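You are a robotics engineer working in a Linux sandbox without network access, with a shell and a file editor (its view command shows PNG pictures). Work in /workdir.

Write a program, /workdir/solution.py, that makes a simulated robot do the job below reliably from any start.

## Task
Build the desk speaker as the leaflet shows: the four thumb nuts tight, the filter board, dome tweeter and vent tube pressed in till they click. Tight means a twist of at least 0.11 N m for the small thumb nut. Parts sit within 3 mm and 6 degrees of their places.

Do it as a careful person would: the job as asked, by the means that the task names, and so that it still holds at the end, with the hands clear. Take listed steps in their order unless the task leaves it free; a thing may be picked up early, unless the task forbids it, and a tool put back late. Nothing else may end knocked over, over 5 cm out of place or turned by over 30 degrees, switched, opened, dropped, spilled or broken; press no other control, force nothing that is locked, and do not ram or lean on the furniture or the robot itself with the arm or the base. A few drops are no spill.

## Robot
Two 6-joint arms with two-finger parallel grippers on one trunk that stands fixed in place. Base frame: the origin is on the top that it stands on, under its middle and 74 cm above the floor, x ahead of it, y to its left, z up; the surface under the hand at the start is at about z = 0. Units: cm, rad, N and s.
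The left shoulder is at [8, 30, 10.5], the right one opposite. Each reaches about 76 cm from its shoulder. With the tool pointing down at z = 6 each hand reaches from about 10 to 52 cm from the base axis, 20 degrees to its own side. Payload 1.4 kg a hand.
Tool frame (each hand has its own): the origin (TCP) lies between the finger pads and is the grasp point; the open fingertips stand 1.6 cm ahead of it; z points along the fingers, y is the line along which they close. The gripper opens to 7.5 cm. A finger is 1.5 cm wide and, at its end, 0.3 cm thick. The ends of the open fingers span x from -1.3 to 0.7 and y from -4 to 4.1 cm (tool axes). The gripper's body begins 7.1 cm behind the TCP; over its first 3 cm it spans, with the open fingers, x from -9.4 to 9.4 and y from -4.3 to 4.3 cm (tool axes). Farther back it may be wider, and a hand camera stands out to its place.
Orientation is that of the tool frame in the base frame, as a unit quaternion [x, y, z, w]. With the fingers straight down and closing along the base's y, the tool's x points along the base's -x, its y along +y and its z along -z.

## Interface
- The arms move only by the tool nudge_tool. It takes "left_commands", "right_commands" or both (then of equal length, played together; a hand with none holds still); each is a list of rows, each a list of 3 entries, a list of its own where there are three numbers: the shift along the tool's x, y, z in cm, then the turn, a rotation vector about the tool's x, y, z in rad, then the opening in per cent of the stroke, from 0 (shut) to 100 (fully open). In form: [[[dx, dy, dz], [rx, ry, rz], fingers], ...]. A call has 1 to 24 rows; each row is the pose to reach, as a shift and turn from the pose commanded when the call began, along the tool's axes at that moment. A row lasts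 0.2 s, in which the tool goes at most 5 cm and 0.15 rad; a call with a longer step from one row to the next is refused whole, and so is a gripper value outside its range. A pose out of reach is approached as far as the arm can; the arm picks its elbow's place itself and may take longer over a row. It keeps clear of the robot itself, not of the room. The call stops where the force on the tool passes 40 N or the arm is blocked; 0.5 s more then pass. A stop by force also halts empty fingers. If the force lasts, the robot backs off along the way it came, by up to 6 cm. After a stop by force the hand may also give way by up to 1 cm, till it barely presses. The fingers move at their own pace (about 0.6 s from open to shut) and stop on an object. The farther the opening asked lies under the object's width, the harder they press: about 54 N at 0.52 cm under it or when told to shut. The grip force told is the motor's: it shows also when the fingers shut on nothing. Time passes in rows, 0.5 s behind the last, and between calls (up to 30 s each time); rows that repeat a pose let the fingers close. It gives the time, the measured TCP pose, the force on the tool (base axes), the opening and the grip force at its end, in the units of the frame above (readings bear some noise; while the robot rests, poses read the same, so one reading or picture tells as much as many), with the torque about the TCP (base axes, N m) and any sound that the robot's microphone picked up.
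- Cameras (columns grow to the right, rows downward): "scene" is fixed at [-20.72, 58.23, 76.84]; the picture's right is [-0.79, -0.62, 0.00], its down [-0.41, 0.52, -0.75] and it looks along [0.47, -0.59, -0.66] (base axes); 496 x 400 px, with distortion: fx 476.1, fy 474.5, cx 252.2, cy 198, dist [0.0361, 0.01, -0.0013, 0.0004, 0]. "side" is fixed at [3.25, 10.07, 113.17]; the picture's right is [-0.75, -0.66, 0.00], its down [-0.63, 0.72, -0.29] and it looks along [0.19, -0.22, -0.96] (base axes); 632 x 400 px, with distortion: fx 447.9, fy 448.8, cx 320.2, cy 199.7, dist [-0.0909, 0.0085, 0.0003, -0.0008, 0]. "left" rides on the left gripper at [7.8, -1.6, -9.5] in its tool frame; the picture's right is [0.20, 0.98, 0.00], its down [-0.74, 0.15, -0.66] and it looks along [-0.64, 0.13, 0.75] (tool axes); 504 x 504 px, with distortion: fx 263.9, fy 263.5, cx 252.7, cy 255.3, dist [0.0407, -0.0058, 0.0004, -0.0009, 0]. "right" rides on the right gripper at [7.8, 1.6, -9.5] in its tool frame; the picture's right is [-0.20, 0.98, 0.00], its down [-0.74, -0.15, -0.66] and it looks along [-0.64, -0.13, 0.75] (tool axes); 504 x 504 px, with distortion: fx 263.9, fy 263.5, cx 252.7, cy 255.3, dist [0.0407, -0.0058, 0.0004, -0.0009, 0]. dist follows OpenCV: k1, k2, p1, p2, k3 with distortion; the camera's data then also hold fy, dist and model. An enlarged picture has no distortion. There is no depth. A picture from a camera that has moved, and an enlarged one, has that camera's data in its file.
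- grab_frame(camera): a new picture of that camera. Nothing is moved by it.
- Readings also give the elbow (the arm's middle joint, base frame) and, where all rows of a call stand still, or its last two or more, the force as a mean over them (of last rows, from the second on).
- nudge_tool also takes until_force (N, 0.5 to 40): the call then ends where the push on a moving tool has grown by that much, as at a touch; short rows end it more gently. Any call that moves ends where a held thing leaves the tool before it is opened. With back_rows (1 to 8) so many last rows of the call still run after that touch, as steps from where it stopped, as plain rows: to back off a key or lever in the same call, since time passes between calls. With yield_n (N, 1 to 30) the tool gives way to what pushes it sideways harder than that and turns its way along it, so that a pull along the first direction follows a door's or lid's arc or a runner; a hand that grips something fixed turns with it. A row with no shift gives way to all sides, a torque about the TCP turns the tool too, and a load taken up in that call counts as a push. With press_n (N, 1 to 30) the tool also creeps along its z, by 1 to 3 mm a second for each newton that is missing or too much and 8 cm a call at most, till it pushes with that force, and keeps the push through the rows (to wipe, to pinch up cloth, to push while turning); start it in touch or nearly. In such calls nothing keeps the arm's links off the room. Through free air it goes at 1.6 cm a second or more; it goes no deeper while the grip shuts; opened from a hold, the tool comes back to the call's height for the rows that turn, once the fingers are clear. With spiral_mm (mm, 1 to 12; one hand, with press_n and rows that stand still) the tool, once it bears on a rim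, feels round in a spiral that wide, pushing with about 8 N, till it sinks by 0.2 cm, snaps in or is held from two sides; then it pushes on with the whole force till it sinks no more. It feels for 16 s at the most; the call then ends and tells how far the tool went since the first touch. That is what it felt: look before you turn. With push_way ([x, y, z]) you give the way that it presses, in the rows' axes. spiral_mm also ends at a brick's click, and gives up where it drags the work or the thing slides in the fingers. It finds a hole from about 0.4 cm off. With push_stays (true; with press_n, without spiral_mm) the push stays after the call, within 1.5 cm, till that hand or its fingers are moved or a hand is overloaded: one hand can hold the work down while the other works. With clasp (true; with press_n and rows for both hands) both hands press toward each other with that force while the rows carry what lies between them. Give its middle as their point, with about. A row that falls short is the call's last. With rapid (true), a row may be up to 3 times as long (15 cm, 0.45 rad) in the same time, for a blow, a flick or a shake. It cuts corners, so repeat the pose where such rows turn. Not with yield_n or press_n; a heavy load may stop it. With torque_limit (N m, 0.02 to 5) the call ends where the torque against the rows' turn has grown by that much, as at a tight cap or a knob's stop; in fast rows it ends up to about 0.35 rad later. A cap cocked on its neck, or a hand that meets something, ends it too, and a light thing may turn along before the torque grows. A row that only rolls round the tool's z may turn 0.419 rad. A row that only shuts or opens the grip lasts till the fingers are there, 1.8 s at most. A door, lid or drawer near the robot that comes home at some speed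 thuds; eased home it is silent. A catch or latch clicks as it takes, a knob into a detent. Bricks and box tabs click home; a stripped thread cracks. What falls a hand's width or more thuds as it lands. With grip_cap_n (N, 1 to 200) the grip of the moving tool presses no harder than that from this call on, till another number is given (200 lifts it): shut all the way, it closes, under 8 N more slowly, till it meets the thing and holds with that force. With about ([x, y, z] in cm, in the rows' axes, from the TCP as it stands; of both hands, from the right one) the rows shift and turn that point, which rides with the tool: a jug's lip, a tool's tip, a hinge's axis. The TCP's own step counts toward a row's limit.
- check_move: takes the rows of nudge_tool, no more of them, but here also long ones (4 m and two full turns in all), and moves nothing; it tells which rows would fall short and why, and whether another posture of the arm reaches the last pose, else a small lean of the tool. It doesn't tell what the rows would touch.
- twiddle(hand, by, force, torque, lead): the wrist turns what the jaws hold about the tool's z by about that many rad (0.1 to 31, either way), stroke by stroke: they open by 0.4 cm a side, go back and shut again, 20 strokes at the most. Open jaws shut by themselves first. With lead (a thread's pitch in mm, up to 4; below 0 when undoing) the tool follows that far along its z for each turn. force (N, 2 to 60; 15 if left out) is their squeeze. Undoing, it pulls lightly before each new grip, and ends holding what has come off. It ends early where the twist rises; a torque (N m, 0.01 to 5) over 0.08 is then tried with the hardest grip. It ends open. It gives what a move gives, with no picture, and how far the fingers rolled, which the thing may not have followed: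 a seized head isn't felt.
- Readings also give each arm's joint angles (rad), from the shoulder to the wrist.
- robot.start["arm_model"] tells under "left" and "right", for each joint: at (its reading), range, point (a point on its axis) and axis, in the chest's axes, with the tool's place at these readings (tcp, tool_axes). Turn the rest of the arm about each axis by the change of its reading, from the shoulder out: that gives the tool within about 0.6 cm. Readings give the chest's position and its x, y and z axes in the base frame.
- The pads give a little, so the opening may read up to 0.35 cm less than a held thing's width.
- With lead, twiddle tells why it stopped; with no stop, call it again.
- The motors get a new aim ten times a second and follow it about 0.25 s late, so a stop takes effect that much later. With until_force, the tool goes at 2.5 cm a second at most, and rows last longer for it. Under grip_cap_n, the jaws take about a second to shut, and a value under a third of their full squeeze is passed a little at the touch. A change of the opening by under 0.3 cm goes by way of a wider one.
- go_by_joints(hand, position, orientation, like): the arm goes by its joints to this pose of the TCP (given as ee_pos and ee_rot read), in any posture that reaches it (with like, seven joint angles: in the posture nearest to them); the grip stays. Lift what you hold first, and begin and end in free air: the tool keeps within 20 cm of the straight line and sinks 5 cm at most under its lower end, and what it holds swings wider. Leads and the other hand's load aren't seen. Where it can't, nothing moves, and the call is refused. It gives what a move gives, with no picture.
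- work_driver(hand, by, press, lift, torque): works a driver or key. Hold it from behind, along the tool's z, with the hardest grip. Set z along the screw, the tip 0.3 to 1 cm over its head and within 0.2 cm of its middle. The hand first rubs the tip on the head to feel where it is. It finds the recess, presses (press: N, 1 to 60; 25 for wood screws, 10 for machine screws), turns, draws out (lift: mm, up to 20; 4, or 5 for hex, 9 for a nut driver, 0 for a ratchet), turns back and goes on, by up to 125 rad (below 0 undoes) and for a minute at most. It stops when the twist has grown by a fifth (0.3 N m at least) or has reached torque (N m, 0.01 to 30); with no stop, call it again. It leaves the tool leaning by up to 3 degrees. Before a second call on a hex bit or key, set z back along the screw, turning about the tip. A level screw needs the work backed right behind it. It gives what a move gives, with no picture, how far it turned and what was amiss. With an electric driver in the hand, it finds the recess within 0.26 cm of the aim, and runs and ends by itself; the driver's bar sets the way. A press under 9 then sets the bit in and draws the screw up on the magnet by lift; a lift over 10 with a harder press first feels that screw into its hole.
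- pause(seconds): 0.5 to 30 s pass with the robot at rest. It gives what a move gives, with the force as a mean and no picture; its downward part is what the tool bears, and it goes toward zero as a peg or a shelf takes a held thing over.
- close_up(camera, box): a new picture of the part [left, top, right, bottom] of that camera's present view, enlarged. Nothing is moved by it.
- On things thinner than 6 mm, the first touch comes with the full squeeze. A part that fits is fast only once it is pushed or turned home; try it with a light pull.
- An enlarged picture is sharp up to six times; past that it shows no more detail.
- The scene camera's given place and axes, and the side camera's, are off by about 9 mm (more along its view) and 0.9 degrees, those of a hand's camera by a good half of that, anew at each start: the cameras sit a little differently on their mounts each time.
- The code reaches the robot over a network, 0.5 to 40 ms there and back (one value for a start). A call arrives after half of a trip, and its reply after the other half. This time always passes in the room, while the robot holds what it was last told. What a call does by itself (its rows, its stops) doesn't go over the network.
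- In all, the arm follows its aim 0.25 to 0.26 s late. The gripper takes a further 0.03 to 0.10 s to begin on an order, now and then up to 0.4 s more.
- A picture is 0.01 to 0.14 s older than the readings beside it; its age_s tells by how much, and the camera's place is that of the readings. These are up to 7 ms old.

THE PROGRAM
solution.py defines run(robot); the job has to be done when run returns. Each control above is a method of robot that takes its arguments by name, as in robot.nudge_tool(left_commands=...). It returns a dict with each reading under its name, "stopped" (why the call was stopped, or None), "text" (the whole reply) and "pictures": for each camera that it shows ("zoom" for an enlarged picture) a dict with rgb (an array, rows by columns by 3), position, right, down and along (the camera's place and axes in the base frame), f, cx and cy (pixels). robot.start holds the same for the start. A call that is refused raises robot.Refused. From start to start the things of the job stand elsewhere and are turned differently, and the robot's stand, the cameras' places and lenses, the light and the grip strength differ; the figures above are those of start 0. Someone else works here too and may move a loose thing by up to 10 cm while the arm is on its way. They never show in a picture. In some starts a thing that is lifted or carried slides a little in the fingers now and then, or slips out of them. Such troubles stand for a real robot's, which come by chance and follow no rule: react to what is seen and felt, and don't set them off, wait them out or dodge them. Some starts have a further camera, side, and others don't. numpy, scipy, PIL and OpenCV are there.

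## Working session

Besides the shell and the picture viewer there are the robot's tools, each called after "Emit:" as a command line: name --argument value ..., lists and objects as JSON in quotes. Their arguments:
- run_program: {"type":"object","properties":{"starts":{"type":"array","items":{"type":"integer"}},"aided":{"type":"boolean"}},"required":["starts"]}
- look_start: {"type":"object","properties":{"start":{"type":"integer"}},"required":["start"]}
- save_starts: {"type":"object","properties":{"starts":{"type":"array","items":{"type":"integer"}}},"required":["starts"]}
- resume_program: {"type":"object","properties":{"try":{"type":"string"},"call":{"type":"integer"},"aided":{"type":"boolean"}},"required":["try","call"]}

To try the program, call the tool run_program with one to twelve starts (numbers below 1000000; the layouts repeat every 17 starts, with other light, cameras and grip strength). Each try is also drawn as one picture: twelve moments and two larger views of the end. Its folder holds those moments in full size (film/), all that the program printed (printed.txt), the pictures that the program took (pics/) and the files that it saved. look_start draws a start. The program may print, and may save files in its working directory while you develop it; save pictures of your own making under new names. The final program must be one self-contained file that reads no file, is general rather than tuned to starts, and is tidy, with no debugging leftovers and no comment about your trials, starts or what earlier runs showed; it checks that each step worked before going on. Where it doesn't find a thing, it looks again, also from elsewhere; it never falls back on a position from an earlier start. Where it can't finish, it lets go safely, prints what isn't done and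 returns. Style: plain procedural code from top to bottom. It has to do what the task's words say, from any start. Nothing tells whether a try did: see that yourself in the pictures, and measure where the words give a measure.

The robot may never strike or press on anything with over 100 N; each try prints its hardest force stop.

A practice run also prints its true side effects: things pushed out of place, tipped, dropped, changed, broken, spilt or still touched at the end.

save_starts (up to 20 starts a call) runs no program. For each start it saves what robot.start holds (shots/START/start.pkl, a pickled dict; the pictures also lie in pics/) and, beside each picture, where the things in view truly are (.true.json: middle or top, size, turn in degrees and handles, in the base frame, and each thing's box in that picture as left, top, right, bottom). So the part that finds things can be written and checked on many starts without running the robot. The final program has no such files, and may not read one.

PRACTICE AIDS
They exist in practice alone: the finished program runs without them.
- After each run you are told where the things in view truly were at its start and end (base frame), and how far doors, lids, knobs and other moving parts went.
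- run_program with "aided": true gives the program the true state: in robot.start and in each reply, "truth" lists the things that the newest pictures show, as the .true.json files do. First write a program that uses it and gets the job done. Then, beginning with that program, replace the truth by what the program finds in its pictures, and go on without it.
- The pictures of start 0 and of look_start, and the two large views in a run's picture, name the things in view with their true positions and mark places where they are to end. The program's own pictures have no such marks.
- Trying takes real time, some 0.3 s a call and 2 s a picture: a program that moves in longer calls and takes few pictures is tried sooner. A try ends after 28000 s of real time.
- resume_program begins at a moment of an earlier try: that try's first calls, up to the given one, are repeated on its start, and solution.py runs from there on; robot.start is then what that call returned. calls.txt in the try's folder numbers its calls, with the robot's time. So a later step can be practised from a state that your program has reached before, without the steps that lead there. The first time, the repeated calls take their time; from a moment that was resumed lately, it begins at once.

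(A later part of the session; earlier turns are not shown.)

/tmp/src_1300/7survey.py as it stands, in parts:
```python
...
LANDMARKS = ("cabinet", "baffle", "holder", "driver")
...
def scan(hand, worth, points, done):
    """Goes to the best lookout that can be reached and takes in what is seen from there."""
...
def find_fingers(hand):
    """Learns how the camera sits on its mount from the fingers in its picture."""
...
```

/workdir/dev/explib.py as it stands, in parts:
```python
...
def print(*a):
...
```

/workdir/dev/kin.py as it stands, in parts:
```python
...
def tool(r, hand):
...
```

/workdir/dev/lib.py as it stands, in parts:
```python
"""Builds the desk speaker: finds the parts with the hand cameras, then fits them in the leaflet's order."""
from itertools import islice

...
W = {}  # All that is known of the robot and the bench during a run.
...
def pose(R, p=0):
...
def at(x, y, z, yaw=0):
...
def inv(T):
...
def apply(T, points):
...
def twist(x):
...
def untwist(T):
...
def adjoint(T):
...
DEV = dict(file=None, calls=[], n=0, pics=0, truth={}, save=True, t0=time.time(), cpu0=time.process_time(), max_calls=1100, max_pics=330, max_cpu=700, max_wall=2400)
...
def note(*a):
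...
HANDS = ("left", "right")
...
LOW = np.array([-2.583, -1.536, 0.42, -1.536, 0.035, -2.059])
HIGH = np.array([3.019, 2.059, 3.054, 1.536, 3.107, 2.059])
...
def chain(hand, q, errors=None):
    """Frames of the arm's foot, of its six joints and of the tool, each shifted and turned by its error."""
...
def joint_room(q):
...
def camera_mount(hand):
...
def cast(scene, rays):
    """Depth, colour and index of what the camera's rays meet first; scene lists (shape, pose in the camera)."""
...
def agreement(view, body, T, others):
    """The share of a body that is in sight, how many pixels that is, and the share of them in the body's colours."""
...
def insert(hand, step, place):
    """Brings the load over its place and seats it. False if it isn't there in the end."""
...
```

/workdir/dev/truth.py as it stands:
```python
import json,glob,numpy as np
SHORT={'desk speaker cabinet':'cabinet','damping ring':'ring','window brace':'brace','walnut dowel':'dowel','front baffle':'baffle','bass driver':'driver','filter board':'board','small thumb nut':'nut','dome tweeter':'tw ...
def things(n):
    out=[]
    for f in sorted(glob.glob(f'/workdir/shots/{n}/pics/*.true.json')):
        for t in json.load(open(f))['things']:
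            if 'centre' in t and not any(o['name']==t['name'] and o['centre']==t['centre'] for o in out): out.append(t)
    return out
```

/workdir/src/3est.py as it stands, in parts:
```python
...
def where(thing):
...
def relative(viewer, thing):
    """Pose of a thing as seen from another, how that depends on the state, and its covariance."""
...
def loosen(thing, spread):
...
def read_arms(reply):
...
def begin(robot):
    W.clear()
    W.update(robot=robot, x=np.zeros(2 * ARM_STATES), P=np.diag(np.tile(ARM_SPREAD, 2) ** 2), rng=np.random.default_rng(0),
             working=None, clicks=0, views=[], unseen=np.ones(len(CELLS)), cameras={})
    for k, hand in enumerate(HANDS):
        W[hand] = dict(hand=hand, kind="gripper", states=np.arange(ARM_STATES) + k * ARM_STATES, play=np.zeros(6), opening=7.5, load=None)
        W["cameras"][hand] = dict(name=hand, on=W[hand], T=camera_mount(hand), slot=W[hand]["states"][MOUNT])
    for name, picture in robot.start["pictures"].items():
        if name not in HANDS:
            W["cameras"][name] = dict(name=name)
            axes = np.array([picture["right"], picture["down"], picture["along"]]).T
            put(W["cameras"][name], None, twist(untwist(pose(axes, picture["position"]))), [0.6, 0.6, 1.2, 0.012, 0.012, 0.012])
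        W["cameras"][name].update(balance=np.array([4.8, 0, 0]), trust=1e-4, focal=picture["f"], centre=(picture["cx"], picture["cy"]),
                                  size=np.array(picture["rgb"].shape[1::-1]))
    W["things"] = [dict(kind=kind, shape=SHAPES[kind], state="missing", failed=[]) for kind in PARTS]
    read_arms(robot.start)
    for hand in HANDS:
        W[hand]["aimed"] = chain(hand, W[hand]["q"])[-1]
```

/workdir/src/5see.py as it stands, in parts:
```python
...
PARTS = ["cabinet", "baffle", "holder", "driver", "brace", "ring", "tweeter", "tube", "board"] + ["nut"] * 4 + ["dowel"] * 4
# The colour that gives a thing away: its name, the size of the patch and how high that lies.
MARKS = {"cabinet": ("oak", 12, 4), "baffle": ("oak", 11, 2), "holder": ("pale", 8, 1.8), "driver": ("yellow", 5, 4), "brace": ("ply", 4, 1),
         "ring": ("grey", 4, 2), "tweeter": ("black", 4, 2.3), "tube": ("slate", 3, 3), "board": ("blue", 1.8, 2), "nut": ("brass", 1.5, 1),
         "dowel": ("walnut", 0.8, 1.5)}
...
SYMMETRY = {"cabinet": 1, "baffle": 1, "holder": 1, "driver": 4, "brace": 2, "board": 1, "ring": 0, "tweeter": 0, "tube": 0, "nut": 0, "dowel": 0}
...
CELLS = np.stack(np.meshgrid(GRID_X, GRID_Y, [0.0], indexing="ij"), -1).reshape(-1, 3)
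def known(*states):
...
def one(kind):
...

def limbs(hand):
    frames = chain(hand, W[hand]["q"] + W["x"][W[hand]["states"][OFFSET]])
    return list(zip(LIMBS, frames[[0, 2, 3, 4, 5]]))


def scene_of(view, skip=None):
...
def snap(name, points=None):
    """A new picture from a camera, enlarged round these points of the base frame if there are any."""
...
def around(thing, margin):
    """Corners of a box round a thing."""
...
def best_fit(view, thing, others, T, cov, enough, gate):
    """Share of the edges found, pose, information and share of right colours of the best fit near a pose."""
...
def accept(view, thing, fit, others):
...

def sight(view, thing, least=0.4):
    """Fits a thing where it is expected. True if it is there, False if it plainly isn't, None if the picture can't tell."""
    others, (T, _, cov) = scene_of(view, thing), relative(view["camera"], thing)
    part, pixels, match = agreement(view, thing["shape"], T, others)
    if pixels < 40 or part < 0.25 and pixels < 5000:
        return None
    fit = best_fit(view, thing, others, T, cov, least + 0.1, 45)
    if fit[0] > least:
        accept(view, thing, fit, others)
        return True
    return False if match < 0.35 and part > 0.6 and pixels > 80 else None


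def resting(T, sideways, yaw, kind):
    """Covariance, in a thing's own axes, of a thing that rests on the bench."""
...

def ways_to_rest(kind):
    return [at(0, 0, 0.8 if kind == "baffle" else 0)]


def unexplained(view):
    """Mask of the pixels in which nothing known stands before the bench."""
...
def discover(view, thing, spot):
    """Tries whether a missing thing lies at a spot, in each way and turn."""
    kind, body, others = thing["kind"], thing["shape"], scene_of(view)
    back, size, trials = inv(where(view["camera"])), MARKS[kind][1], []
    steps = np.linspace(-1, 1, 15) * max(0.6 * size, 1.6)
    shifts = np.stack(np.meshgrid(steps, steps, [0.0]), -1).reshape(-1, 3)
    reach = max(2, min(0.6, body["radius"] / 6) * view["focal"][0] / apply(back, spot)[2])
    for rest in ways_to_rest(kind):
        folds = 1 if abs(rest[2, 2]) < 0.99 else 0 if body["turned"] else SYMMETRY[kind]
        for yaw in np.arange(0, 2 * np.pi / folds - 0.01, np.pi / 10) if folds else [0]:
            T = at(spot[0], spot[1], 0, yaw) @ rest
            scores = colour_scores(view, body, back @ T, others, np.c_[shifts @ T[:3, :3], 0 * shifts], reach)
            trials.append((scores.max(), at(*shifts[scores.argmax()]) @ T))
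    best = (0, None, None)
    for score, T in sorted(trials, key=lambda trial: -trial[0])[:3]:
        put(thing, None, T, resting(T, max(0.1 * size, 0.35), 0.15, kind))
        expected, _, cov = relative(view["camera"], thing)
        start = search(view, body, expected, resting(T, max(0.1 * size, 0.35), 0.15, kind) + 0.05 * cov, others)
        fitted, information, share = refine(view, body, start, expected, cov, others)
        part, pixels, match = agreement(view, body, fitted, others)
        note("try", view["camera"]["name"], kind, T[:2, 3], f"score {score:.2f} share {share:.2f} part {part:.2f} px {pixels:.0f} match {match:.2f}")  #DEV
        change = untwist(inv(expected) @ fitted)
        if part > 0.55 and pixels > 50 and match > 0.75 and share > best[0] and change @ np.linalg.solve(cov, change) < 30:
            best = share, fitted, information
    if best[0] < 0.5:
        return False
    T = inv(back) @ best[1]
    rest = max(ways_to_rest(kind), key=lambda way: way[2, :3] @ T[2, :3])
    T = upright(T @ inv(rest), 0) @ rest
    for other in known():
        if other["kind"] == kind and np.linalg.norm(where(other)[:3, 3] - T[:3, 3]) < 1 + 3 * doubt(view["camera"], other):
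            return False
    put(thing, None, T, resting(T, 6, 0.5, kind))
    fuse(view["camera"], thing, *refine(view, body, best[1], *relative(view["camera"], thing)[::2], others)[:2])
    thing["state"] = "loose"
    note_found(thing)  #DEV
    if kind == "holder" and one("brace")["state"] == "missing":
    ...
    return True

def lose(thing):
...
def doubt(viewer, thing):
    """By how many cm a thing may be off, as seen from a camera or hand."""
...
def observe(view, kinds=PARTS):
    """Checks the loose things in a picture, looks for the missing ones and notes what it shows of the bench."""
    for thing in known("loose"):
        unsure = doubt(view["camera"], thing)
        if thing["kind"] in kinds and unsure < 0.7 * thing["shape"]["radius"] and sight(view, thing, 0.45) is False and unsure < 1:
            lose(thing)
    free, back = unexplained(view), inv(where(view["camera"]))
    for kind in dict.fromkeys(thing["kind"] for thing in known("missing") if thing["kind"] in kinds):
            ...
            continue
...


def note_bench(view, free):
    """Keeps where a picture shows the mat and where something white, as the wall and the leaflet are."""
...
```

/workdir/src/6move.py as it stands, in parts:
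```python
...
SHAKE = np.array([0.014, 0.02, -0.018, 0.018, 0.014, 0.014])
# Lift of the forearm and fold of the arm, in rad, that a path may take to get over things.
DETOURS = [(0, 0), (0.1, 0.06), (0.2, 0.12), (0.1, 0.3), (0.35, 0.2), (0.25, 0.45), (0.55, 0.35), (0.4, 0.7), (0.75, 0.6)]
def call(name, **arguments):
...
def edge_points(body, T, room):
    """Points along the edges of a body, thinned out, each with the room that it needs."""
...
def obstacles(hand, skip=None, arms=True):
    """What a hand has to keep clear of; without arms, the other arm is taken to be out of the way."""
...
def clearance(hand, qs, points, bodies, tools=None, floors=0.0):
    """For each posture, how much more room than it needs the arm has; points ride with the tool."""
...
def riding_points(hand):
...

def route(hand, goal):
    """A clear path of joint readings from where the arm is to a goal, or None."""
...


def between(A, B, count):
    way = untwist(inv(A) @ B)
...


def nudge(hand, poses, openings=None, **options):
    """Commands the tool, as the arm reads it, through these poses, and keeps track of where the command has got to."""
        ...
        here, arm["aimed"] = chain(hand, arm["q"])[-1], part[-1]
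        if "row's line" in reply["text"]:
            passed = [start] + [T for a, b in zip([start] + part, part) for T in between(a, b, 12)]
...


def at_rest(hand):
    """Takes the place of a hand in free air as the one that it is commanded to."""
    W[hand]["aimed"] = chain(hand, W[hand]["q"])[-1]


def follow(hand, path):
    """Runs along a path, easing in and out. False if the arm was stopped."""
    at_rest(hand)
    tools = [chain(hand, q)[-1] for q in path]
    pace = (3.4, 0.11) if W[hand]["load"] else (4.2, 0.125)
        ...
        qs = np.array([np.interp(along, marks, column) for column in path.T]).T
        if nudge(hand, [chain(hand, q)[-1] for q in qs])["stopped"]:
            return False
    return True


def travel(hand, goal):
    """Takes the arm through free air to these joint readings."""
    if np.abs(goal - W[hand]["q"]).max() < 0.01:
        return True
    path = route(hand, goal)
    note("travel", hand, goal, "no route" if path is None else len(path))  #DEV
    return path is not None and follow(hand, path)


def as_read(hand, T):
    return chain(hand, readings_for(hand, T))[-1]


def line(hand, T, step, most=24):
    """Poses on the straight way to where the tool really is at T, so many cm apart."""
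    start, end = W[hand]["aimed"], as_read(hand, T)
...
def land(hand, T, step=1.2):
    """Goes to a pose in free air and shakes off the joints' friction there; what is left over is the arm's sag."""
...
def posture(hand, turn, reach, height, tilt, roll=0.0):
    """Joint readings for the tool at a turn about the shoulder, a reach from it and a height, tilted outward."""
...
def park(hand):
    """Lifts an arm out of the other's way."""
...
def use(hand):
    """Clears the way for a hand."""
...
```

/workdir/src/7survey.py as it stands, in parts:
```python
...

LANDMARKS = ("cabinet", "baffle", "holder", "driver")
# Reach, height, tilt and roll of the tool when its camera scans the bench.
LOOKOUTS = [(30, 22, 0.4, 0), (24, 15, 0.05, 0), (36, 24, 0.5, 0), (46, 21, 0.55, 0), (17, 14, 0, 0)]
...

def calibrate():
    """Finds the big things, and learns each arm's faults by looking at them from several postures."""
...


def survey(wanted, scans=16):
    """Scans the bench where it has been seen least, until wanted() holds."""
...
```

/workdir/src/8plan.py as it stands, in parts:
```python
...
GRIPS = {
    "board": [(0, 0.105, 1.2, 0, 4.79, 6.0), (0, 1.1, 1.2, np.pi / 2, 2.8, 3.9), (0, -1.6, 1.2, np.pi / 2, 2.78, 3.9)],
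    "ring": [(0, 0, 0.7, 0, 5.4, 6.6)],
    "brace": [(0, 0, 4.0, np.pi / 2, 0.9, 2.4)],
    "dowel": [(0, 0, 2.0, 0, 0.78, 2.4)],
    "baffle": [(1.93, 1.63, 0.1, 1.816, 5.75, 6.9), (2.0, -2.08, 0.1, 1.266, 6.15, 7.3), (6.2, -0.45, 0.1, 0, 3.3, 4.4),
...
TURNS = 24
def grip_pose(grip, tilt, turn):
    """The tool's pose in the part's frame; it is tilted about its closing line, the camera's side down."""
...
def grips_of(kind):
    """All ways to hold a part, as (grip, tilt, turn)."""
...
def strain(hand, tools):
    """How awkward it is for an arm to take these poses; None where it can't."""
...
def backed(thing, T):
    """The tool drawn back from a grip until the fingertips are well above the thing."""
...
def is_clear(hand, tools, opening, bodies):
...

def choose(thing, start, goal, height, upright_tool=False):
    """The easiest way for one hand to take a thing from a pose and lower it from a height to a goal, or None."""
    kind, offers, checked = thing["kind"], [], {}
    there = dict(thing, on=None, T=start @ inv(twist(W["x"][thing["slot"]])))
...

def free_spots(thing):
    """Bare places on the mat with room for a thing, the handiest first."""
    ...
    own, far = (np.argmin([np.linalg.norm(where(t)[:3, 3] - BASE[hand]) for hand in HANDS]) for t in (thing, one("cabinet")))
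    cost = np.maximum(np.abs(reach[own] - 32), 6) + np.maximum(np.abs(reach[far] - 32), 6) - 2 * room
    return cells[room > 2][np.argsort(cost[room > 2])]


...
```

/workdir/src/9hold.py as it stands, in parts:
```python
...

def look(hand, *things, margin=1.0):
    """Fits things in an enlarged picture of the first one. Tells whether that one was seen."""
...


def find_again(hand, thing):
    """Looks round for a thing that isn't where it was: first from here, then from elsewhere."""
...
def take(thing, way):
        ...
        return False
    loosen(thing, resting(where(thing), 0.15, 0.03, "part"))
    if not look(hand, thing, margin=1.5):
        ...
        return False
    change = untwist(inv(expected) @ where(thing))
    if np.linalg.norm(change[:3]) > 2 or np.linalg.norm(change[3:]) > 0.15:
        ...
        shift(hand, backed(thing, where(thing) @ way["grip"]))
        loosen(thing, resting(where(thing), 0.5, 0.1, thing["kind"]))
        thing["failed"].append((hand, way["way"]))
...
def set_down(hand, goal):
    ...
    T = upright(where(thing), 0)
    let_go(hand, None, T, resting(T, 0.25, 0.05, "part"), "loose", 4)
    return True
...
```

View /tmp/a.png

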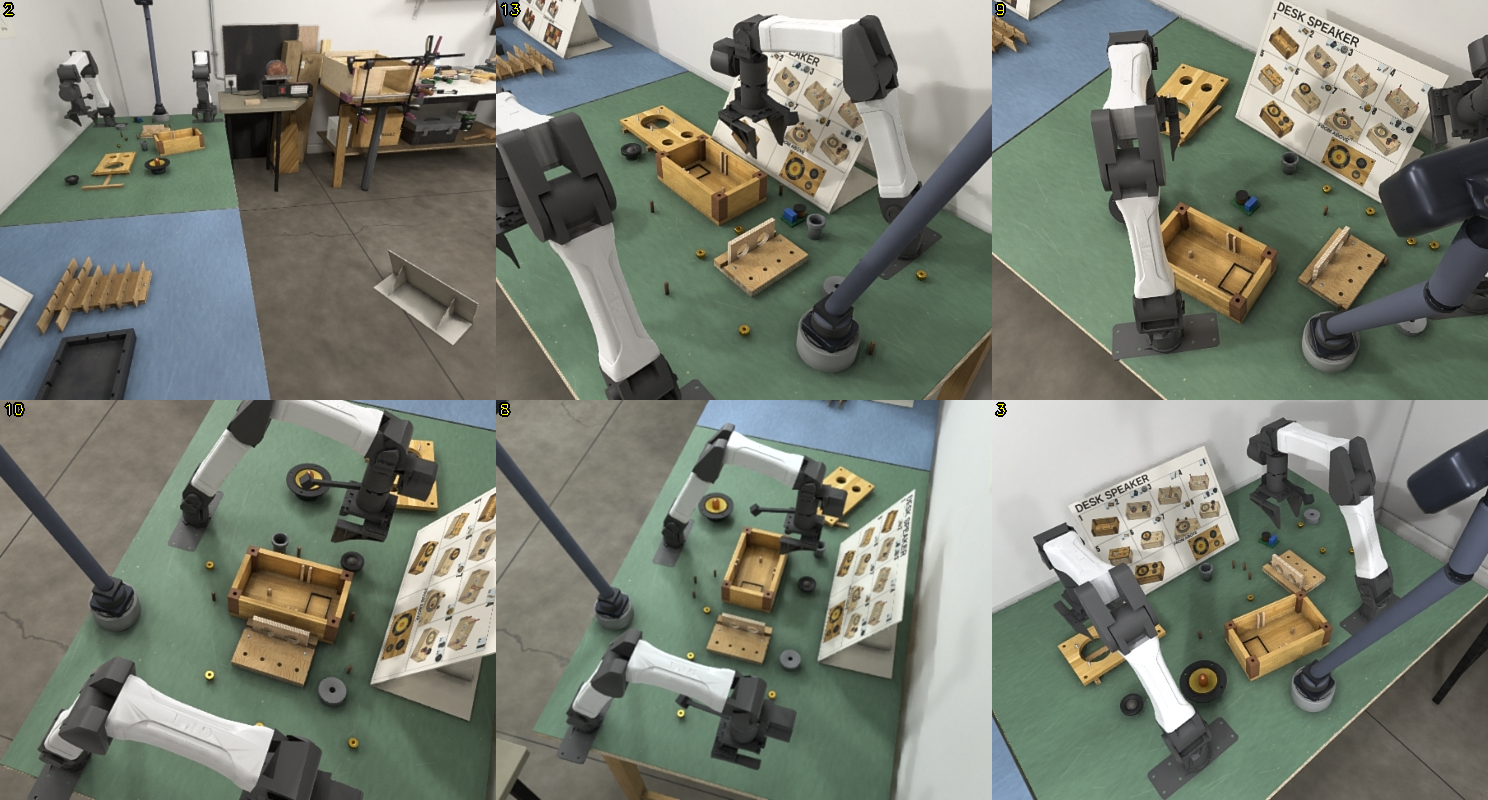

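```bash
cd /workdir; python3 - <<'P'
import sys; sys.path.insert(0,'dev')
from truth import things,SHORT
import numpy as np
for n in (2,13,9,10):
    print(n)
    for t in things(n):
        c=np.array(t['centre']); print('  ',SHORT.get(t['name'],t['name']),c,t['yaw'],'L %.0f R %.0f'%(np.hypot(c[0]-6,c[1]-30),np.hypot(c[0]-6,c[1]+30)))
P
timeout 500 python3 /tmp/p.py 2 13 9 10
```

```text
2
   cabinet [48.5 15.   3.6] -72.0 L 45 R 62
   ring [ 14.2 -22.1   1.1] -116.0 L 53 R 11
   brace [29.5  0.   3.6] -180.0 L 38 R 38
   baffle [ 65.6 -12.6   2. ] -178.0 L 73 R 62
   driver [75.5  7.5  3.5] 177.0 L 73 R 79
   board [  1.8 -14.6   1.3] 146.0 L 45 R 16
   nut [ 34.2 -15.    0.7] -163.0 L 53 R 32
   nut [ 43.8 -16.7   0.7] 66.0 L 60 R 40
   tweeter [ 81.4 -26.4   1.4] -70.0 L 94 R 75
   tube [49.4 -2.6  2.3] -136.0 L 54 R 51
13
   cabinet [ 47.  -12.4   3.6] 1.0 L 59 R 45
   ring [  6.5 -10.2   1.1] 40.0 L 40 R 20
   brace [24.5 -5.   3.6] -180.0 L 40 R 31
   dowel [48.6  2.6  1.5] 142.0 L 51 R 54
   dowel [26.7 13.7  1.5] -84.0 L 26 R 48
   dowel [-5.7 -4.6  1.5] 29.0 L 37 R 28
   dowel [ 35.1 -23.6   1.5] 78.0 L 61 R 30
   baffle [ 73.7 -18.    2.5] -180.0 L 83 R 69
   driver [55.7 15.4  3.5] -154.0 L 52 R 67
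   board [ 26.9 -20.1   1.3] 177.0 L 54 R 23
   nut [ -1.2 -25.6   0.7] -175.0 L 56 R 8
   nut [30.5  3.1  0.7] -65.0 L 36 R 41
   nut [31.1 -7.5  0.7] 156.0 L 45 R 34
   nut [10.8  8.8  0.7] 86.0 L 22 R 39
   tweeter [70.4 -5.6  1.4] 103.0 L 74 R 69
   tube [ 20.3 -19.1   2.3] -163.0 L 51 R 18
9
   cabinet [19.  20.4  3.6] -128.0 L 16 R 52
   ring [  2.4 -16.1   1.1] -146.0 L 46 R 14
   brace [17.3 -3.9  3.6] -135.0 L 36 R 28
   dowel [ 15.2 -14.9   1.5] -114.0 L 46 R 18
   dowel [ 6.5 -3.4  1.5] 27.0 L 33 R 27
   dowel [29.1 -5.7  1.5] -28.0 L 43 R 34
   dowel [26.6 13.2  1.5] -25.0 L 27 R 48
   baffle [67.1 22.8  2.5] -34.0 L 62 R 81
   driver [34.9 34.9  3.5] 32.0 L 29 R 71
   board [34.2 11.1  1.3] -48.0 L 34 R 50
   nut [35.3 -7.3  0.7] 30.0 L 47 R 37
   nut [ 19.5 -21.7   0.7] -50.0 L 53 R 16
   nut [ 28.  -15.3   0.7] -78.0 L 50 R 26
   nut [ 18.  -26.    0.7] -176.0 L 57 R 13
   tweeter [58.7 39.8  1.4] 147.0 L 54 R 87
   tube [42.5 -0.1  2.3] -144.0 L 47 R 47
10
   cabinet [34.2 14.1  3.6] 1.0 L 32 R 52
   ring [48.1 -3.4  1.1] -157.0 L 54 R 50
   brace [35.   4.5  3.6] -90.0 L 39 R 45
   dowel [18.5  9.4  1.5] -111.0 L 24 R 41
   dowel [50.1  2.1  1.5] 85.0 L 52 R 55
   dowel [32.4 27.1  1.5] -14.0 L 27 R 63
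   dowel [47.9 14.2  1.5] 150.0 L 45 R 61
   baffle [50.7 59.4  2.5] -78.0 L 54 R 100
   driver [28.9 46.8  3.5] 129.0 L 28 R 80
   board [ 45.6 -20.4   1.3] -121.0 L 64 R 41
   nut [ 37.1 -14.8   0.7] 115.0 L 55 R 35
   nut [ 54.3 -11.9   0.7] -126.0 L 64 R 52
   nut [24.4 -7.9  0.7] 85.0 L 42 R 29
   nut [14.5 17.1  0.7] -107.0 L 15 R 48
   tweeter [44.6 27.7  1.4] -145.0 L 39 R 69
   tube [27.9 26.9  2.3] 78.0 L 22 R 61
2 boa:r-24>l16g2 rin:l24 bra:l24 dow? dow? dow? dow? baf:r32>l40g0 dri:FAIL nut:r0>l0 nut:FAIL nut? nut? tub:l24 twe:FAIL 21s
13 boa:r0>r24g0 rin:r8 bra:FAIL dow:r24 dow:r16 dow:r40 dow:FAIL baf:FAIL dri:l40 nut:r-24>r0 nut:r0 nut:r-8>r0 nut:FAIL tub:r32 twe:FAIL 56s
9 boa:l0g2 rin:l0 bra:l0 dow:l8 dow:l-16 dow:l0 dow:l0 baf:l40>l8g0 dri:l0 nut:l0 nut:r0>l0 nut:l0 nut:r0>l0 tub:r32 twe:l24 4s
10 boa:r0>l0g1 rin:r24 bra:l0 dow:l0 dow:l24 dow:l16 dow:l8 baf:l16g1 dri:l0 nut:r0>l0 nut:r16>l0 nut:l0 nut:l0 tub:l8 twe:l8 3s
```

```bash
cd /workdir; ls shots/2/pics shots/13/pics | grep png; python3 dev/mont.py /tmp/a.png 3 1 shots/2/pics/*{side,left,right}.png shots/13/pics/*{side,left,right}.png 2>&1 | tail -1
```

```text
000_left.png
000_right.png
000_scene.png
000_side.png
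000_left.png
000_right.png
000_scene.png
000_side.png
```

```bash
cd /workdir; awk '/CHECKPOINT step 6/{f=1} f' runs/012_start4/log.txt | grep -v "^\[[0-9]*\] try\|fit .* \(nut\|tube\|tweeter\|driver\|holder\|baffle\)" | head -34 | cut -c1-200; grep "FOUND dowel" runs/012_start4/log.txt | head -8;  python3 - <<'P'
import sys; sys.path.insert(0,'dev')
from truth import things,SHORT
print([t['centre'] for t in things(4) if 'dowel' in t['name']])
P
```

```text
[210] CHECKPOINT step 6 call 210 cpu 39 wall 516
[210] travel right [ 1.32  0.05  1.48  1.28  1.63 -0.72] 29
[211] nudge_tool right t=379.6 rows 9  at [17.58  0.41 19.99] lag [-0.15 -0.22  0.1 ] F [1.1, 4.0, 3.7] gap 2.05 0.0 
[211] scan right 98.61745880000198
[212] fit right pic65 cabinet loose share 0.69 col 0.96 blur 1.0 d [ 0.06  0.06 -0.01] [-0.  -0.   0.1]
[212] bolts 79.0 0.16249448106331693 0.02916429824714701 4.314897421614257
[212] travel right [ 1.35 -0.01  1.74  1.3   1.61 -1.68] 13
[213] nudge_tool right t=383.2 rows 11  at [16.54 -1.7  15.21] lag [ 0.06  0.06 -0.13] F [1.6, 2.1, 1.5] gap 2.05 0.0 
[213] scan right 85.82919073934747
[214] travel right [0.2  0.06 1.29 1.17 1.6  0.06] 40
[215] nudge_tool right t=387.3 rows 14  at [30.89 -9.33 20.51] lag [ 0.18 -0.03 -0.03] F [-0.7, -1.2, -2.6] gap 2.05 0.0 
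[216] nudge_tool right t=390.6 rows 14  at [ 40.75 -22.37  26.33] lag [ 0.17 -0.19  0.04] F [0.6, 0.3, 0.7] gap 2.05 0.1 
[216] travel left [-0.61  0.46  0.96  1.13  1.49  0.01] 24
[217] nudge_tool left t=392.6 rows 7  at [43.64 55.7  20.28] lag [ 0.25  0.01 -0.07] F [-2.9, -2.2, -2.2] gap 2.07 0.0 
[217] scan left 101.83929043447824
[218] travel left [1.19 0.13 1.27 1.22 1.5  0.01] 50
[219] nudge_tool left t=398.1 rows 21  at [19.14 -3.04 23.85] lag [ 0.01 -0.36 -0.26] F [0.1, 1.1, 0.5] gap 2.07 0.0 
[219] scan left 99.42627563540442
[220] travel left [ 1.3   0.34  1.23  1.29  1.52 -1.18] 16
[221] nudge_tool left t=401.8 rows 13  at [20.38 -7.21 17.38] lag [0.01 0.09 0.19] F [-1.7, 5.6, -3.6] gap 2.07 0.1 
[221] scan left 75.3534170796369
[222] travel left [-1.51 -0.22  1.98  1.36  1.49  0.01] 80
[223] nudge_tool left t=406.5 rows 18  at [34.07 34.62 16.29] lag [-0.55  0.46 -0.19] F [1.8, -0.1, 0.3] gap 2.07 0.0 
[224] nudge_tool left t=410.7 rows 18  at [ 7.89 46.76 13.73] lag [-0.49 -0.12 -0.12] F [0.8, -0.8, -0.9] gap 2.07 0.1 
[224] scan left 51.42576432562284
[225] bolts 1.0 0.2886245605636275 0.026808797767485973 13.042926688377626
[225] bolt turn 1.099872973522828
[225] travel left [-0.72 -0.16  1.5   1.17  1.49  0.01] 26
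[226] nudge_tool left t=413.8 rows 10  at [28.62 49.24 25.24] lag [ 0.32 -0.16  0.18] F [-1.1, -2.0, -2.1] gap 2.07 0.0 
[226] travel right [0.3  0.47 0.95 1.14 1.6  0.06] 16
[227] nudge_tool right t=415.4 rows 5  at [ 49.62 -16.57  21.64] lag [ 0.08  0.26 -0.31] F [-4.5, -2.5, -3.4] gap 2.05 0.0 
[227] scan right 66.6093928576102
[228] travel right [1.2  0.47 0.95 1.14 1.6  0.06] 19
[229] nudge_tool right t=419.0 rows 13  at [22.85 13.   20.85] lag [-0.31 -0.05  0.1 ] F [0.5, 1.3, 1.6] gap 2.05 0.0 
[14] FOUND dowel [47.06 -4.88 -0.  ] yaw -0 err [-0.24  0.22 -0.  ] tilt 0
[16] FOUND dowel [ 38.27 -16.41  -0.  ] yaw 0 err [-0.33  0.29 -0.  ] tilt 0
[18] FOUND dowel [40.62 -9.43 -0.  ] yaw -0 err [-0.58  0.47 -0.  ] tilt 0
[239] FOUND dowel [42.46 33.1  -0.  ] yaw -0 err [-0.94  0.6  -0.  ] tilt 0
[266] FOUND dowel [42.43 33.08 -0.  ] yaw 0 err [-0.97  0.58 -0.  ] tilt 0
[294] FOUND dowel [42.44 33.08 -0.  ] yaw 0 err [-0.96  0.58 -0.  ] tilt 0
[331] FOUND dowel [42.46 33.02 -0.  ] yaw 0 err [-0.94  0.52 -0.  ] tilt 0
[368] FOUND dowel [42.47 33.   -0.  ] yaw 0 err [-0.93  0.5  -0.  ] tilt 0
[[38.6, -16.7, 1.5], [41.2, -9.9, 1.5], [43.4, 32.5, 1.5], [47.3, -5.1, 1.5]]
```

```bash
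cd /workdir; awk -F'[][]' '$2>=238 && $2<=244' runs/012_start4/log.txt | cut -c1-220 | head -30; ls runs/012_start4/pics | sed -n '150,175p' | tr '\n' ' '
```

```text
[238] nudge_tool left t=443.1 rows 19  at [36.64 38.98 19.55] lag [-0.15  0.44 -0.03] F [-0.9, -0.6, -1.3] gap 2.07 0.1 
[238] scan left 17.618516969654305
[239] fit left pic75 cabinet loose share 0.71 col 1.00 blur 5.0 d [-0.28 -0.01 -0.03] [0.  0.1 0. ]
[239] fit left pic75 baffle loose share 0.70 col 0.99 blur 0.6 d [ 0.06 -0.14 -0.05] [-0.1 -0.1  0.2]
[239] fit left pic75 driver loose share 0.84 col 0.93 blur 0.7 d [-0.04 -0.03  0.04] [0. 0. 0.]
[239] bolts 89.5 0.5160848656070648 0.01872022105988784 9.720592080194422
[239] bolt turn -0.5299836672986089
[239] try left dowel [53.09 49.23] score -1.78 share 0.46 part 0.94 px 102 match 0.62
[239] try left dowel [42.54 33.2 ] score -1.13 share 0.66 part 0.75 px 185 match 0.88
[239] FOUND dowel [42.46 33.1  -0.  ] yaw -0 err [-0.94  0.6  -0.  ] tilt 0
[239] PLAN dowel ('left', 0, 0, 0, True, 0.5)
[239] travel left [-0.09  0.55  1.37  1.18  1.51 -0.07] 29
[240] nudge_tool left t=447.0 rows 13  at [42.77 33.36  6.62] lag [-0.26 -0.24 -0.52] F [0.4, -0.4, 1.3] gap 2.37 0.1 
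[241] lost dowel [42.46 33.1  -0.  ]
[242] fit left pic77 cabinet loose share 0.82 col 1.00 blur 8.3 d [ 0.03  0.01 -0.02] [ 0.1 -0.1  0. ]
[242] fit left pic77 baffle loose share 0.69 col 0.97 blur 1.3 d [ 0.01 -0.05  0.16] [-0.   0.2  0.1]
[242] try left dowel [52.43 48.6 ] score -1.95 share 0.34 part 0.94 px 289 match 0.54
[242] try left dowel [42.57 47.4 ] score -1.78 share 0.01 part 1.00 px 582 match 0.31
[242] try left dowel [44.31 32.06] score -1.39 share 0.57 part 0.63 px 268 match 0.02
[242] travel left [-0.02  0.    1.73  1.33  1.49  0.  ] 25
[243] nudge_tool left t=450.0 rows 8  at [30.23 30.06 14.65] lag [-0.16 -0.26 -0.06] F [1.9, -0.7, 1.8] gap 2.37 0.0 
[243] scan left 1506.6797620933883
[244] fit left pic78 cabinet loose share 0.76 col 0.99 blur 1.0 d [0.01 0.01 0.01] [ 0.   0.  -0.1]
[244] fit left pic78 baffle loose share 0.76 col 0.99 blur 0.7 d [0.   0.03 0.01] [-0. -0. -0.]
[244] fit left pic78 driver loose share 0.72 col 0.96 blur 0.8 d [0.02 0.01 0.04] [ 0.   0.1 -0. ]
[244] bolts 89.25 0.15502676440445373 0.022228654560874427 13.091272597446732
[244] bolt turn -0.9171753148182233
[244] fit left pic78 nut loose share 0.87 col 1.00 blur 1.3 d [ 0.02  0.02 -0.02] [0. 0. 0.]
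[244] try left dowel [37.26 48.66] score -1.84 share 0.14 part 1.00 px 194 match 0.40
[244] try left dowel [44.29 63.6 ] score -2.19 share 0.00 part 1.00 px 167 match 0.25
266_right.png 268_right.json 268_right.png 272_left.json 272_left.png 275_left.json 275_left.png 278_left.json 278_left.png 281_zoom.json 281_zoom.png 282_left.json 282_left.png 284_left.json 284_left.png 286_left.json 286_left.png 288_left.json 288_left.png 291_right.json 291_right.png 293_right.json 293_right.png 296_right.json 296_right.png 299_left.json 
```

```bash
cd /workdir; python3 - <<'P'
def sub(f,a,b,new):
    s=open(f).read(); i=s.index(a); j=s.index(b,i) if b else len(s)
    open(f,'w').write(s[:i]+new+s[j:])
def rep(f,a,b):
    s=open(f).read(); assert s.count(a)==1,(f,a,s.count(a)); open(f,'w').write(s.replace(a,b))

# ---- router
sub('src/6move.py','def route(hand, goal):','def between(A','''def filled(corners):
    """Joint readings, close together, along straight legs from corner to corner."""
    return np.vstack([np.linspace(a, b, 2 + int(np.abs(b - a) @ SWEEP / 2.5)) for a, b in zip(corners, corners[1:])])


def is_free(trip, *corners):
    """Whether a path keeps its distance from everything; less is asked near the trip's ends."""
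    path = filled(corners)
    apart = np.abs(path[:, None] - trip["ends"]) @ SWEEP
    needed, floors = np.minimum(1.0, (trip["rooms"] + 0.12 * apart).min(1)), np.minimum(4.0, (trip["lows"] + 0.15 * apart).min(1))
    return all(np.all(clearance(trip["hand"], path[k::4], trip["points"], trip["bodies"], None, floors[k::4]) >= needed[k::4])
               for k in (2, 0, 1, 3) if k < len(path))


def explore(trip):
    """Grows trees of free legs from both ends of a trip until they meet. Returns the corners, or None."""
    trees, rng = [[[q]] for q in trip["ends"]], W["rng"]
    for n in range(900):
        own, other = trees[n % 2], trees[1 - n % 2]
        target = posture(trip["hand"], *rng.uniform((-2.2, 16, 8, -0.2, -1.9), (2.2, 44, 34, 0.9, 1.9)))
        if n % 3:
            target = own[rng.integers(len(own))][-1] + rng.normal(0, 5 / SWEEP)
        near = min(own, key=lambda way: np.abs(way[-1] - target) @ SWEEP)
        q = np.clip(near[-1] + (target - near[-1]) * min(1, 30 / (np.abs(target - near[-1]) @ SWEEP)), *trip["limits"])
        if (chain(trip["hand"], q)[-1, 2, 2] < -0.2 or n % 3) and is_free(trip, near[-1], q):
            own.append(near + [q])
            across = min(other, key=lambda way: np.abs(way[-1] - q) @ SWEEP)
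            if is_free(trip, q, across[-1]):
                return (own[-1] + across[::-1])[::1 - 2 * (n % 2)]
    return None


def route(hand, goal):
    """A clear path of joint readings from where the arm is to a goal, or None."""
    ends, points, bodies = np.array([W[hand]["q"], goal]), riding_points(hand), obstacles(hand)
    trip = dict(hand=hand, ends=ends, points=points, bodies=bodies, rooms=np.minimum(1.0, clearance(hand, ends, points, bodies)) - 0.15,
                lows=[max(0, apply(where(dict(hand=hand, q=q)), points[:, :3])[:, 2].min() - 2.5) for q in ends], limits=(LOW + 0.07, HIGH - 0.07))
    detours = [np.array([0, -fold, fold - lift, lift * 0.8, 0, 0]) for lift, fold in DETOURS]
    for pair in [(d, d) for d in detours] + [pair for d in detours[2:] for pair in ((d, detours[0]), (detours[0], d))]:
        corners = [ends[0], *np.clip(ends + pair, *trip["limits"]), goal]
        if is_free(trip, *corners):
            return filled(corners)
    corners = explore(trip)
    note("explore", corners and len(corners))  #DEV
    if corners is None:
        return None
    kept = [0]
    while kept[-1] < len(corners) - 1:
        kept.append(next(k for k in range(len(corners) - 1, kept[-1], -1) if k == kept[-1] + 1 or is_free(trip, corners[kept[-1]], corners[k])))
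    return filled([corners[k] for k in kept])


''')
rep('src/6move.py','# Lift of the forearm and fold','''# How far the tool sweeps, in cm, for one rad of each joint.
SWEEP = np.array([45, 45, 35, 22, 18, 12])
# Lift of the forearm and fold''')
rep('src/6move.py','''    at_rest(hand)
    tools = [chain''','''    tools = [chain''')
rep('src/6move.py','''        if nudge(hand, [chain(hand, q)[-1] for q in qs])["stopped"]:
            return False
''','''        if not nudge(hand, [chain(hand, q)[-1] for q in qs])["whole"]:
            return False
''')
sub('src/6move.py','        if "row\'s line" in reply','def at_rest','''        reply["whole"] = not reply["stopped"] and "out of reach" not in reply["text"]
        if "row's line" in reply["text"]:
            passed = [start] + [T for a, b in zip([start] + part, part) for T in between(a, b, 12)]
            arm["aimed"] = min(passed, key=lambda T: np.linalg.norm(T[:3, 3] - here[:3, 3]))
        elif not reply["whole"]:
            arm["aimed"] = here
        if not reply["whole"]:
            break
    return reply


''')
sub('src/6move.py','def at_rest','def follow','')
rep('src/6move.py','''    at_rest(hand)

''','''    W[hand]["aimed"] = chain(hand, W[hand]["q"])[-1]

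''')
sub('src/6move.py','def travel','def as_read','''def travel(hand, goal):
    """Takes the arm through free air to these joint readings."""
    if joint_room(goal) < 0:
        return False
    for _ in range(2):
        path = route(hand, goal)
        note("travel", hand, goal, "no route" if path is None else len(path))  #DEV
        if path is None:
            return False
        if follow(hand, path):
            return True
    return False


''')

# ---- sighting with wider searches
sub('src/5see.py','def sight(view','def ways_to_rest','''def resting(T, sideways, yaw, height=0.02, lean=0.002):
    """Covariance, in a thing's own axes, of a thing that rests on the bench."""
    A = adjoint(pose(T[:3, :3].T))
    return A @ np.diag(np.square([sideways, sideways, height, lean, lean, yaw])) @ A.T


def sight(view, thing, least=0.4, shifts=(0,)):
    """Fits a thing where it is expected, or shifted by about so many cm.

    True if it is there, False if it plainly isn't, None if the picture can't tell."""
    others, (T, _, cov) = scene_of(view, thing), relative(view["camera"], thing)
    part, pixels, match = agreement(view, thing["shape"], T, others)
    if pixels < 40 or part < 0.25 and pixels < 5000:
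        return None
    for shift in shifts if part > 0.5 or pixels > 12000 else shifts[:1]:
        slack, far = resting(where(thing), shift, min(0.3, 0.15 * shift), 0, 0), shift > 0.5
        fit = best_fit(view, thing, others, T, cov + slack, least + 0.1 + 0.1 * far, 20 if far else 45)
        if fit[0] > least + 0.12 * far and fit[3] > 0.75 * far:
            if shift:
                loosen(one("cabinet") if thing["state"] == "fitted" else thing, slack)
            if far and np.linalg.norm(fit[1][:3, 3] - T[:3, 3]) > 1.2:
                note("MOVED", thing["kind"], untwist(inv(T) @ fit[1]))  #DEV
                W["disturbed"] = True
            accept(view, thing, fit, others)
            return True
    return False if match < 0.35 and part > 0.6 and pixels > 80 else None


''')
s=open('src/5see.py').read()
s=s.replace('''    back, size, trials = inv(where(view["camera"])), MARKS[kind][1], []
''','''    back, size, trials = inv(where(view["camera"])), MARKS[kind][1], []
    propped = (0.6, 0.05) if kind == "baffle" else ()
''').replace('0.15, kind)','0.15, *propped)').replace('resting(T, 6, 0.5, kind)','resting(T, 6, 0.5, *propped)')
open('src/5see.py','w').write(s)
rep('src/5see.py','''    return [at(0, 0, 0.8 if kind == "baffle" else 0)]''','''    return [at(0, 0, {"baffle": 0.8, "brace": 0.6}.get(kind, 0))]''')
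rep('src/5see.py','''    for thing in known("loose"):
        unsure = doubt(view["camera"], thing)
        if thing["kind"] in kinds and unsure < 0.7 * thing["shape"]["radius"] and sight(view, thing, 0.45) is False and unsure < 1:
            lose(thing)
''','''    for thing in [work() if thing["kind"] == "cabinet" else thing for thing in known("loose") if thing["kind"] in kinds]:
        unsure, big = doubt(view["camera"], thing), thing["kind"] in LANDMARKS
        if unsure < 0.7 * thing["shape"]["radius"] and sight(view, thing, 0.45, (0, 4) if big else (0,)) is False and unsure < 1:
            W["disturbed"] |= big
            if thing is not work() or not known("fitted"):
                lose(thing)
''')
rep('src/5see.py','def limbs(hand):','''def work():
    """The piece of the speaker that shows best from above."""
    return one("baffle") if one("baffle")["state"] == "fitted" else one("cabinet")


def limbs(hand):''')
rep('src/5see.py','''# The colour that gives''','''LANDMARKS = ("cabinet", "baffle", "holder", "driver")
# The colour that gives''')
rep('src/7survey.py','''LANDMARKS = ("cabinet", "baffle", "holder", "driver")
''','')
sub('src/7survey.py','def calibrate','def survey','''def overlook():
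    """Checks the big things with the fixed cameras."""
    for name in W["cameras"]:
        if name not in HANDS:
            observe(snap(name), LANDMARKS)


def calibrate():
    """Finds the big things, and learns each arm's faults by looking at them from several postures."""
    overlook()
    for hand in HANDS:
        view = snap(hand)
        note_bench(view, unexplained(view))
    for hand in HANDS:
        travel(hand, posture(hand, 0, 28, 14, 0.05))
        land(hand, where(W[hand]))
        find_fingers(hand)
        park(hand)
    for hand in HANDS:
        done = []
        for _ in range(3):
            marks = [thing for thing in known("loose") if thing["kind"] in LANDMARKS]
            points = np.vstack([around(thing, 0) for thing in marks] or [CELLS[::50]])
            scan(hand, np.ones(len(points)), points, done)
    use(None)
    overlook()


''')
rep('src/3est.py','working=None, clicks=0,','working=None, clicks=0, disturbed=False,')
rep('src/3est.py','    read_arms(robot.start)\n','    call("pause", seconds=0.5)\n')

# ---- planner
rep('src/8plan.py','from itertools' if False else 'def choose(thing, start, goal, height, upright_tool=False):','''def hidden(hand, tool, body, T, bodies):
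    """The share of a body that a hand's camera can't see from a pose of the tool."""
    back = inv(tool @ camera_mount(hand))
    points = apply(back, edge_points(body, T, 0)[:, :3])
    return np.mean(cast([(other, back @ B) for other, B in bodies], points / points[:, 2:])[0] < points[:, 2] - 0.5)


def distaste(thing, hand, grip, turn):
    """What speaks against a grip from the ones that have failed on this thing."""
    return sum(0.4 + (way[0] == grip) * max(0, np.cos((way[2] - turn) * 2 * np.pi / TURNS)) ** 4 for who, way in thing["failed"] if who == hand)


def choose(thing, start, goal, height):''')
sub('src/8plan.py','    kind, offers, checked = thing','def free_spots','''    kind, offers, checked, best = thing["kind"], [], {}, None
    there = dict(thing, on=None, T=start @ inv(twist(W["x"][thing["slot"]])))
    step = TURNS // SYMMETRY[kind] if SYMMETRY[kind] else 1
    for hand in HANDS:
        ends = {}
        for way in grips_of(kind):
            G = grip_pose(*way)
            if (start @ G)[2, 2] < -0.3:
                ends[way, 0] = [start @ G, backed(there, start @ G)]
            if (goal @ G)[2, 2] < -0.3:
                ends[way, 1] = [goal @ G, at(0, 0, height) @ goal @ G]
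        costs = {key: strain(hand, tools) for key, tools in ends.items()}
        for ((grip, tilt, turn), end), cost in costs.items():
            for other in range(turn % step, TURNS, step) if end == 0 and cost is not None else ():
                keys = ((grip, tilt, turn), 0), ((grip, tilt, other), 1)
                if costs.get(keys[1]) is not None:
                    total = cost + costs[keys[1]] + 1.5 * abs(tilt) + 0.4 * GRIPS[kind].index(grip) + 0.2 * (hand != W["working"])
                    offers.append((total + distaste(thing, hand, grip, turn), hand, [(key, ends[key]) for key in keys]))
    around_it = {hand: obstacles(hand, thing, arms=False) for hand in HANDS}
    for total, hand, legs in sorted(offers, key=lambda offer: offer[0]):
        if best and total >= best["cost"]:
            break
        for key, (low, high) in legs:
            (grip, _, _), end = key
            if (hand, key) not in checked:
                tools = [low @ twist(untwist(inv(low) @ high) * share) for share in (0, 0.25, 0.6, 1)]
                clear = is_clear(hand, tools, grip[5] - 0.4 * end, around_it[hand] + [(thing["shape"], start)] * (1 - end))
                checked[hand, key] = np.inf if not clear else 0 if end else 3 * hidden(hand, high, thing["shape"], start, around_it[hand])
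            total += checked[hand, key]
            if total == np.inf:
                break
        if total < (best["cost"] if best else np.inf):
            G = grip_pose(*legs[0][0][0])
            best = dict(hand=hand, grip=G, width=grip[4], opening=grip[5], goal=legs[1][1][0] @ inv(G), cost=total, way=legs[0][0][0])
    return best


''')
s=open('src/8plan.py').read()
s=s.replace(', upright_tool=False','').replace(', upright_tool','')
s=s.replace("np.maximum(np.abs(reach[far] - 32), 6) - 2 * room","np.maximum(np.abs(reach[far] - 32), 6) - 2 * room + 2 * np.maximum(18 - cells[:, 0], 0)")
open('src/8plan.py','w').write(s)

# ---- holding
sub('src/9hold.py','def look(','def find_again','''def look(hand, thing, margin=1.0, shifts=(0,)):
    return sight(snap(hand, around(thing, margin)), thing, 0.4, shifts)


''')
sub('src/9hold.py','    loosen(thing, resting(where(thing), 0.15, 0.03, "part"))','    change = untwist','''    seen = look(hand, thing, 2.0, (0.15, 0.8))
    if not seen:
        thing["failed"].append((hand, way["way"]))
        if seen is False or len(thing["failed"]) % 2 == 0:
            find_again(hand, thing)
        return False
''')
s=open('src/9hold.py').read()
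s=s.replace('resting(where(thing), 0.5, 0.1, thing["kind"])','resting(where(thing), 0.5, 0.1, 0.1, 0.01)').replace('resting(T, 0.25, 0.05, "part")','resting(T, 0.25, 0.05)')
open('src/9hold.py','w').write(s)
P
grep -n "at_rest\|resting(" src/*.py | cut -c1-170
```

```text
src/5see.py:123:def resting(T, sideways, yaw, height=0.02, lean=0.002):
src/5see.py:138:        slack, far = resting(where(thing), shift, min(0.3, 0.15 * shift), 0, 0), shift > 0.5
src/5see.py:196:        put(thing, None, T, resting(T, max(0.1 * size, 0.35), 0.15, *propped))
src/5see.py:198:        start = search(view, body, expected, resting(T, max(0.1 * size, 0.35), 0.15, *propped) + 0.05 * cov, others)
src/5see.py:213:    put(thing, None, T, resting(T, 6, 0.5, *propped))
src/9hold.py:52:        loosen(thing, resting(where(thing), 0.5, 0.1, 0.1, 0.01))
src/9hold.py:120:    let_go(hand, None, T, resting(T, 0.25, 0.05), "loose", 4)
src/9job.py:27:        loosen(cabinet, resting(where(cabinet), sideways, yaw, "cabinet"))
src/9job.py:131:        at_rest(hand)
```

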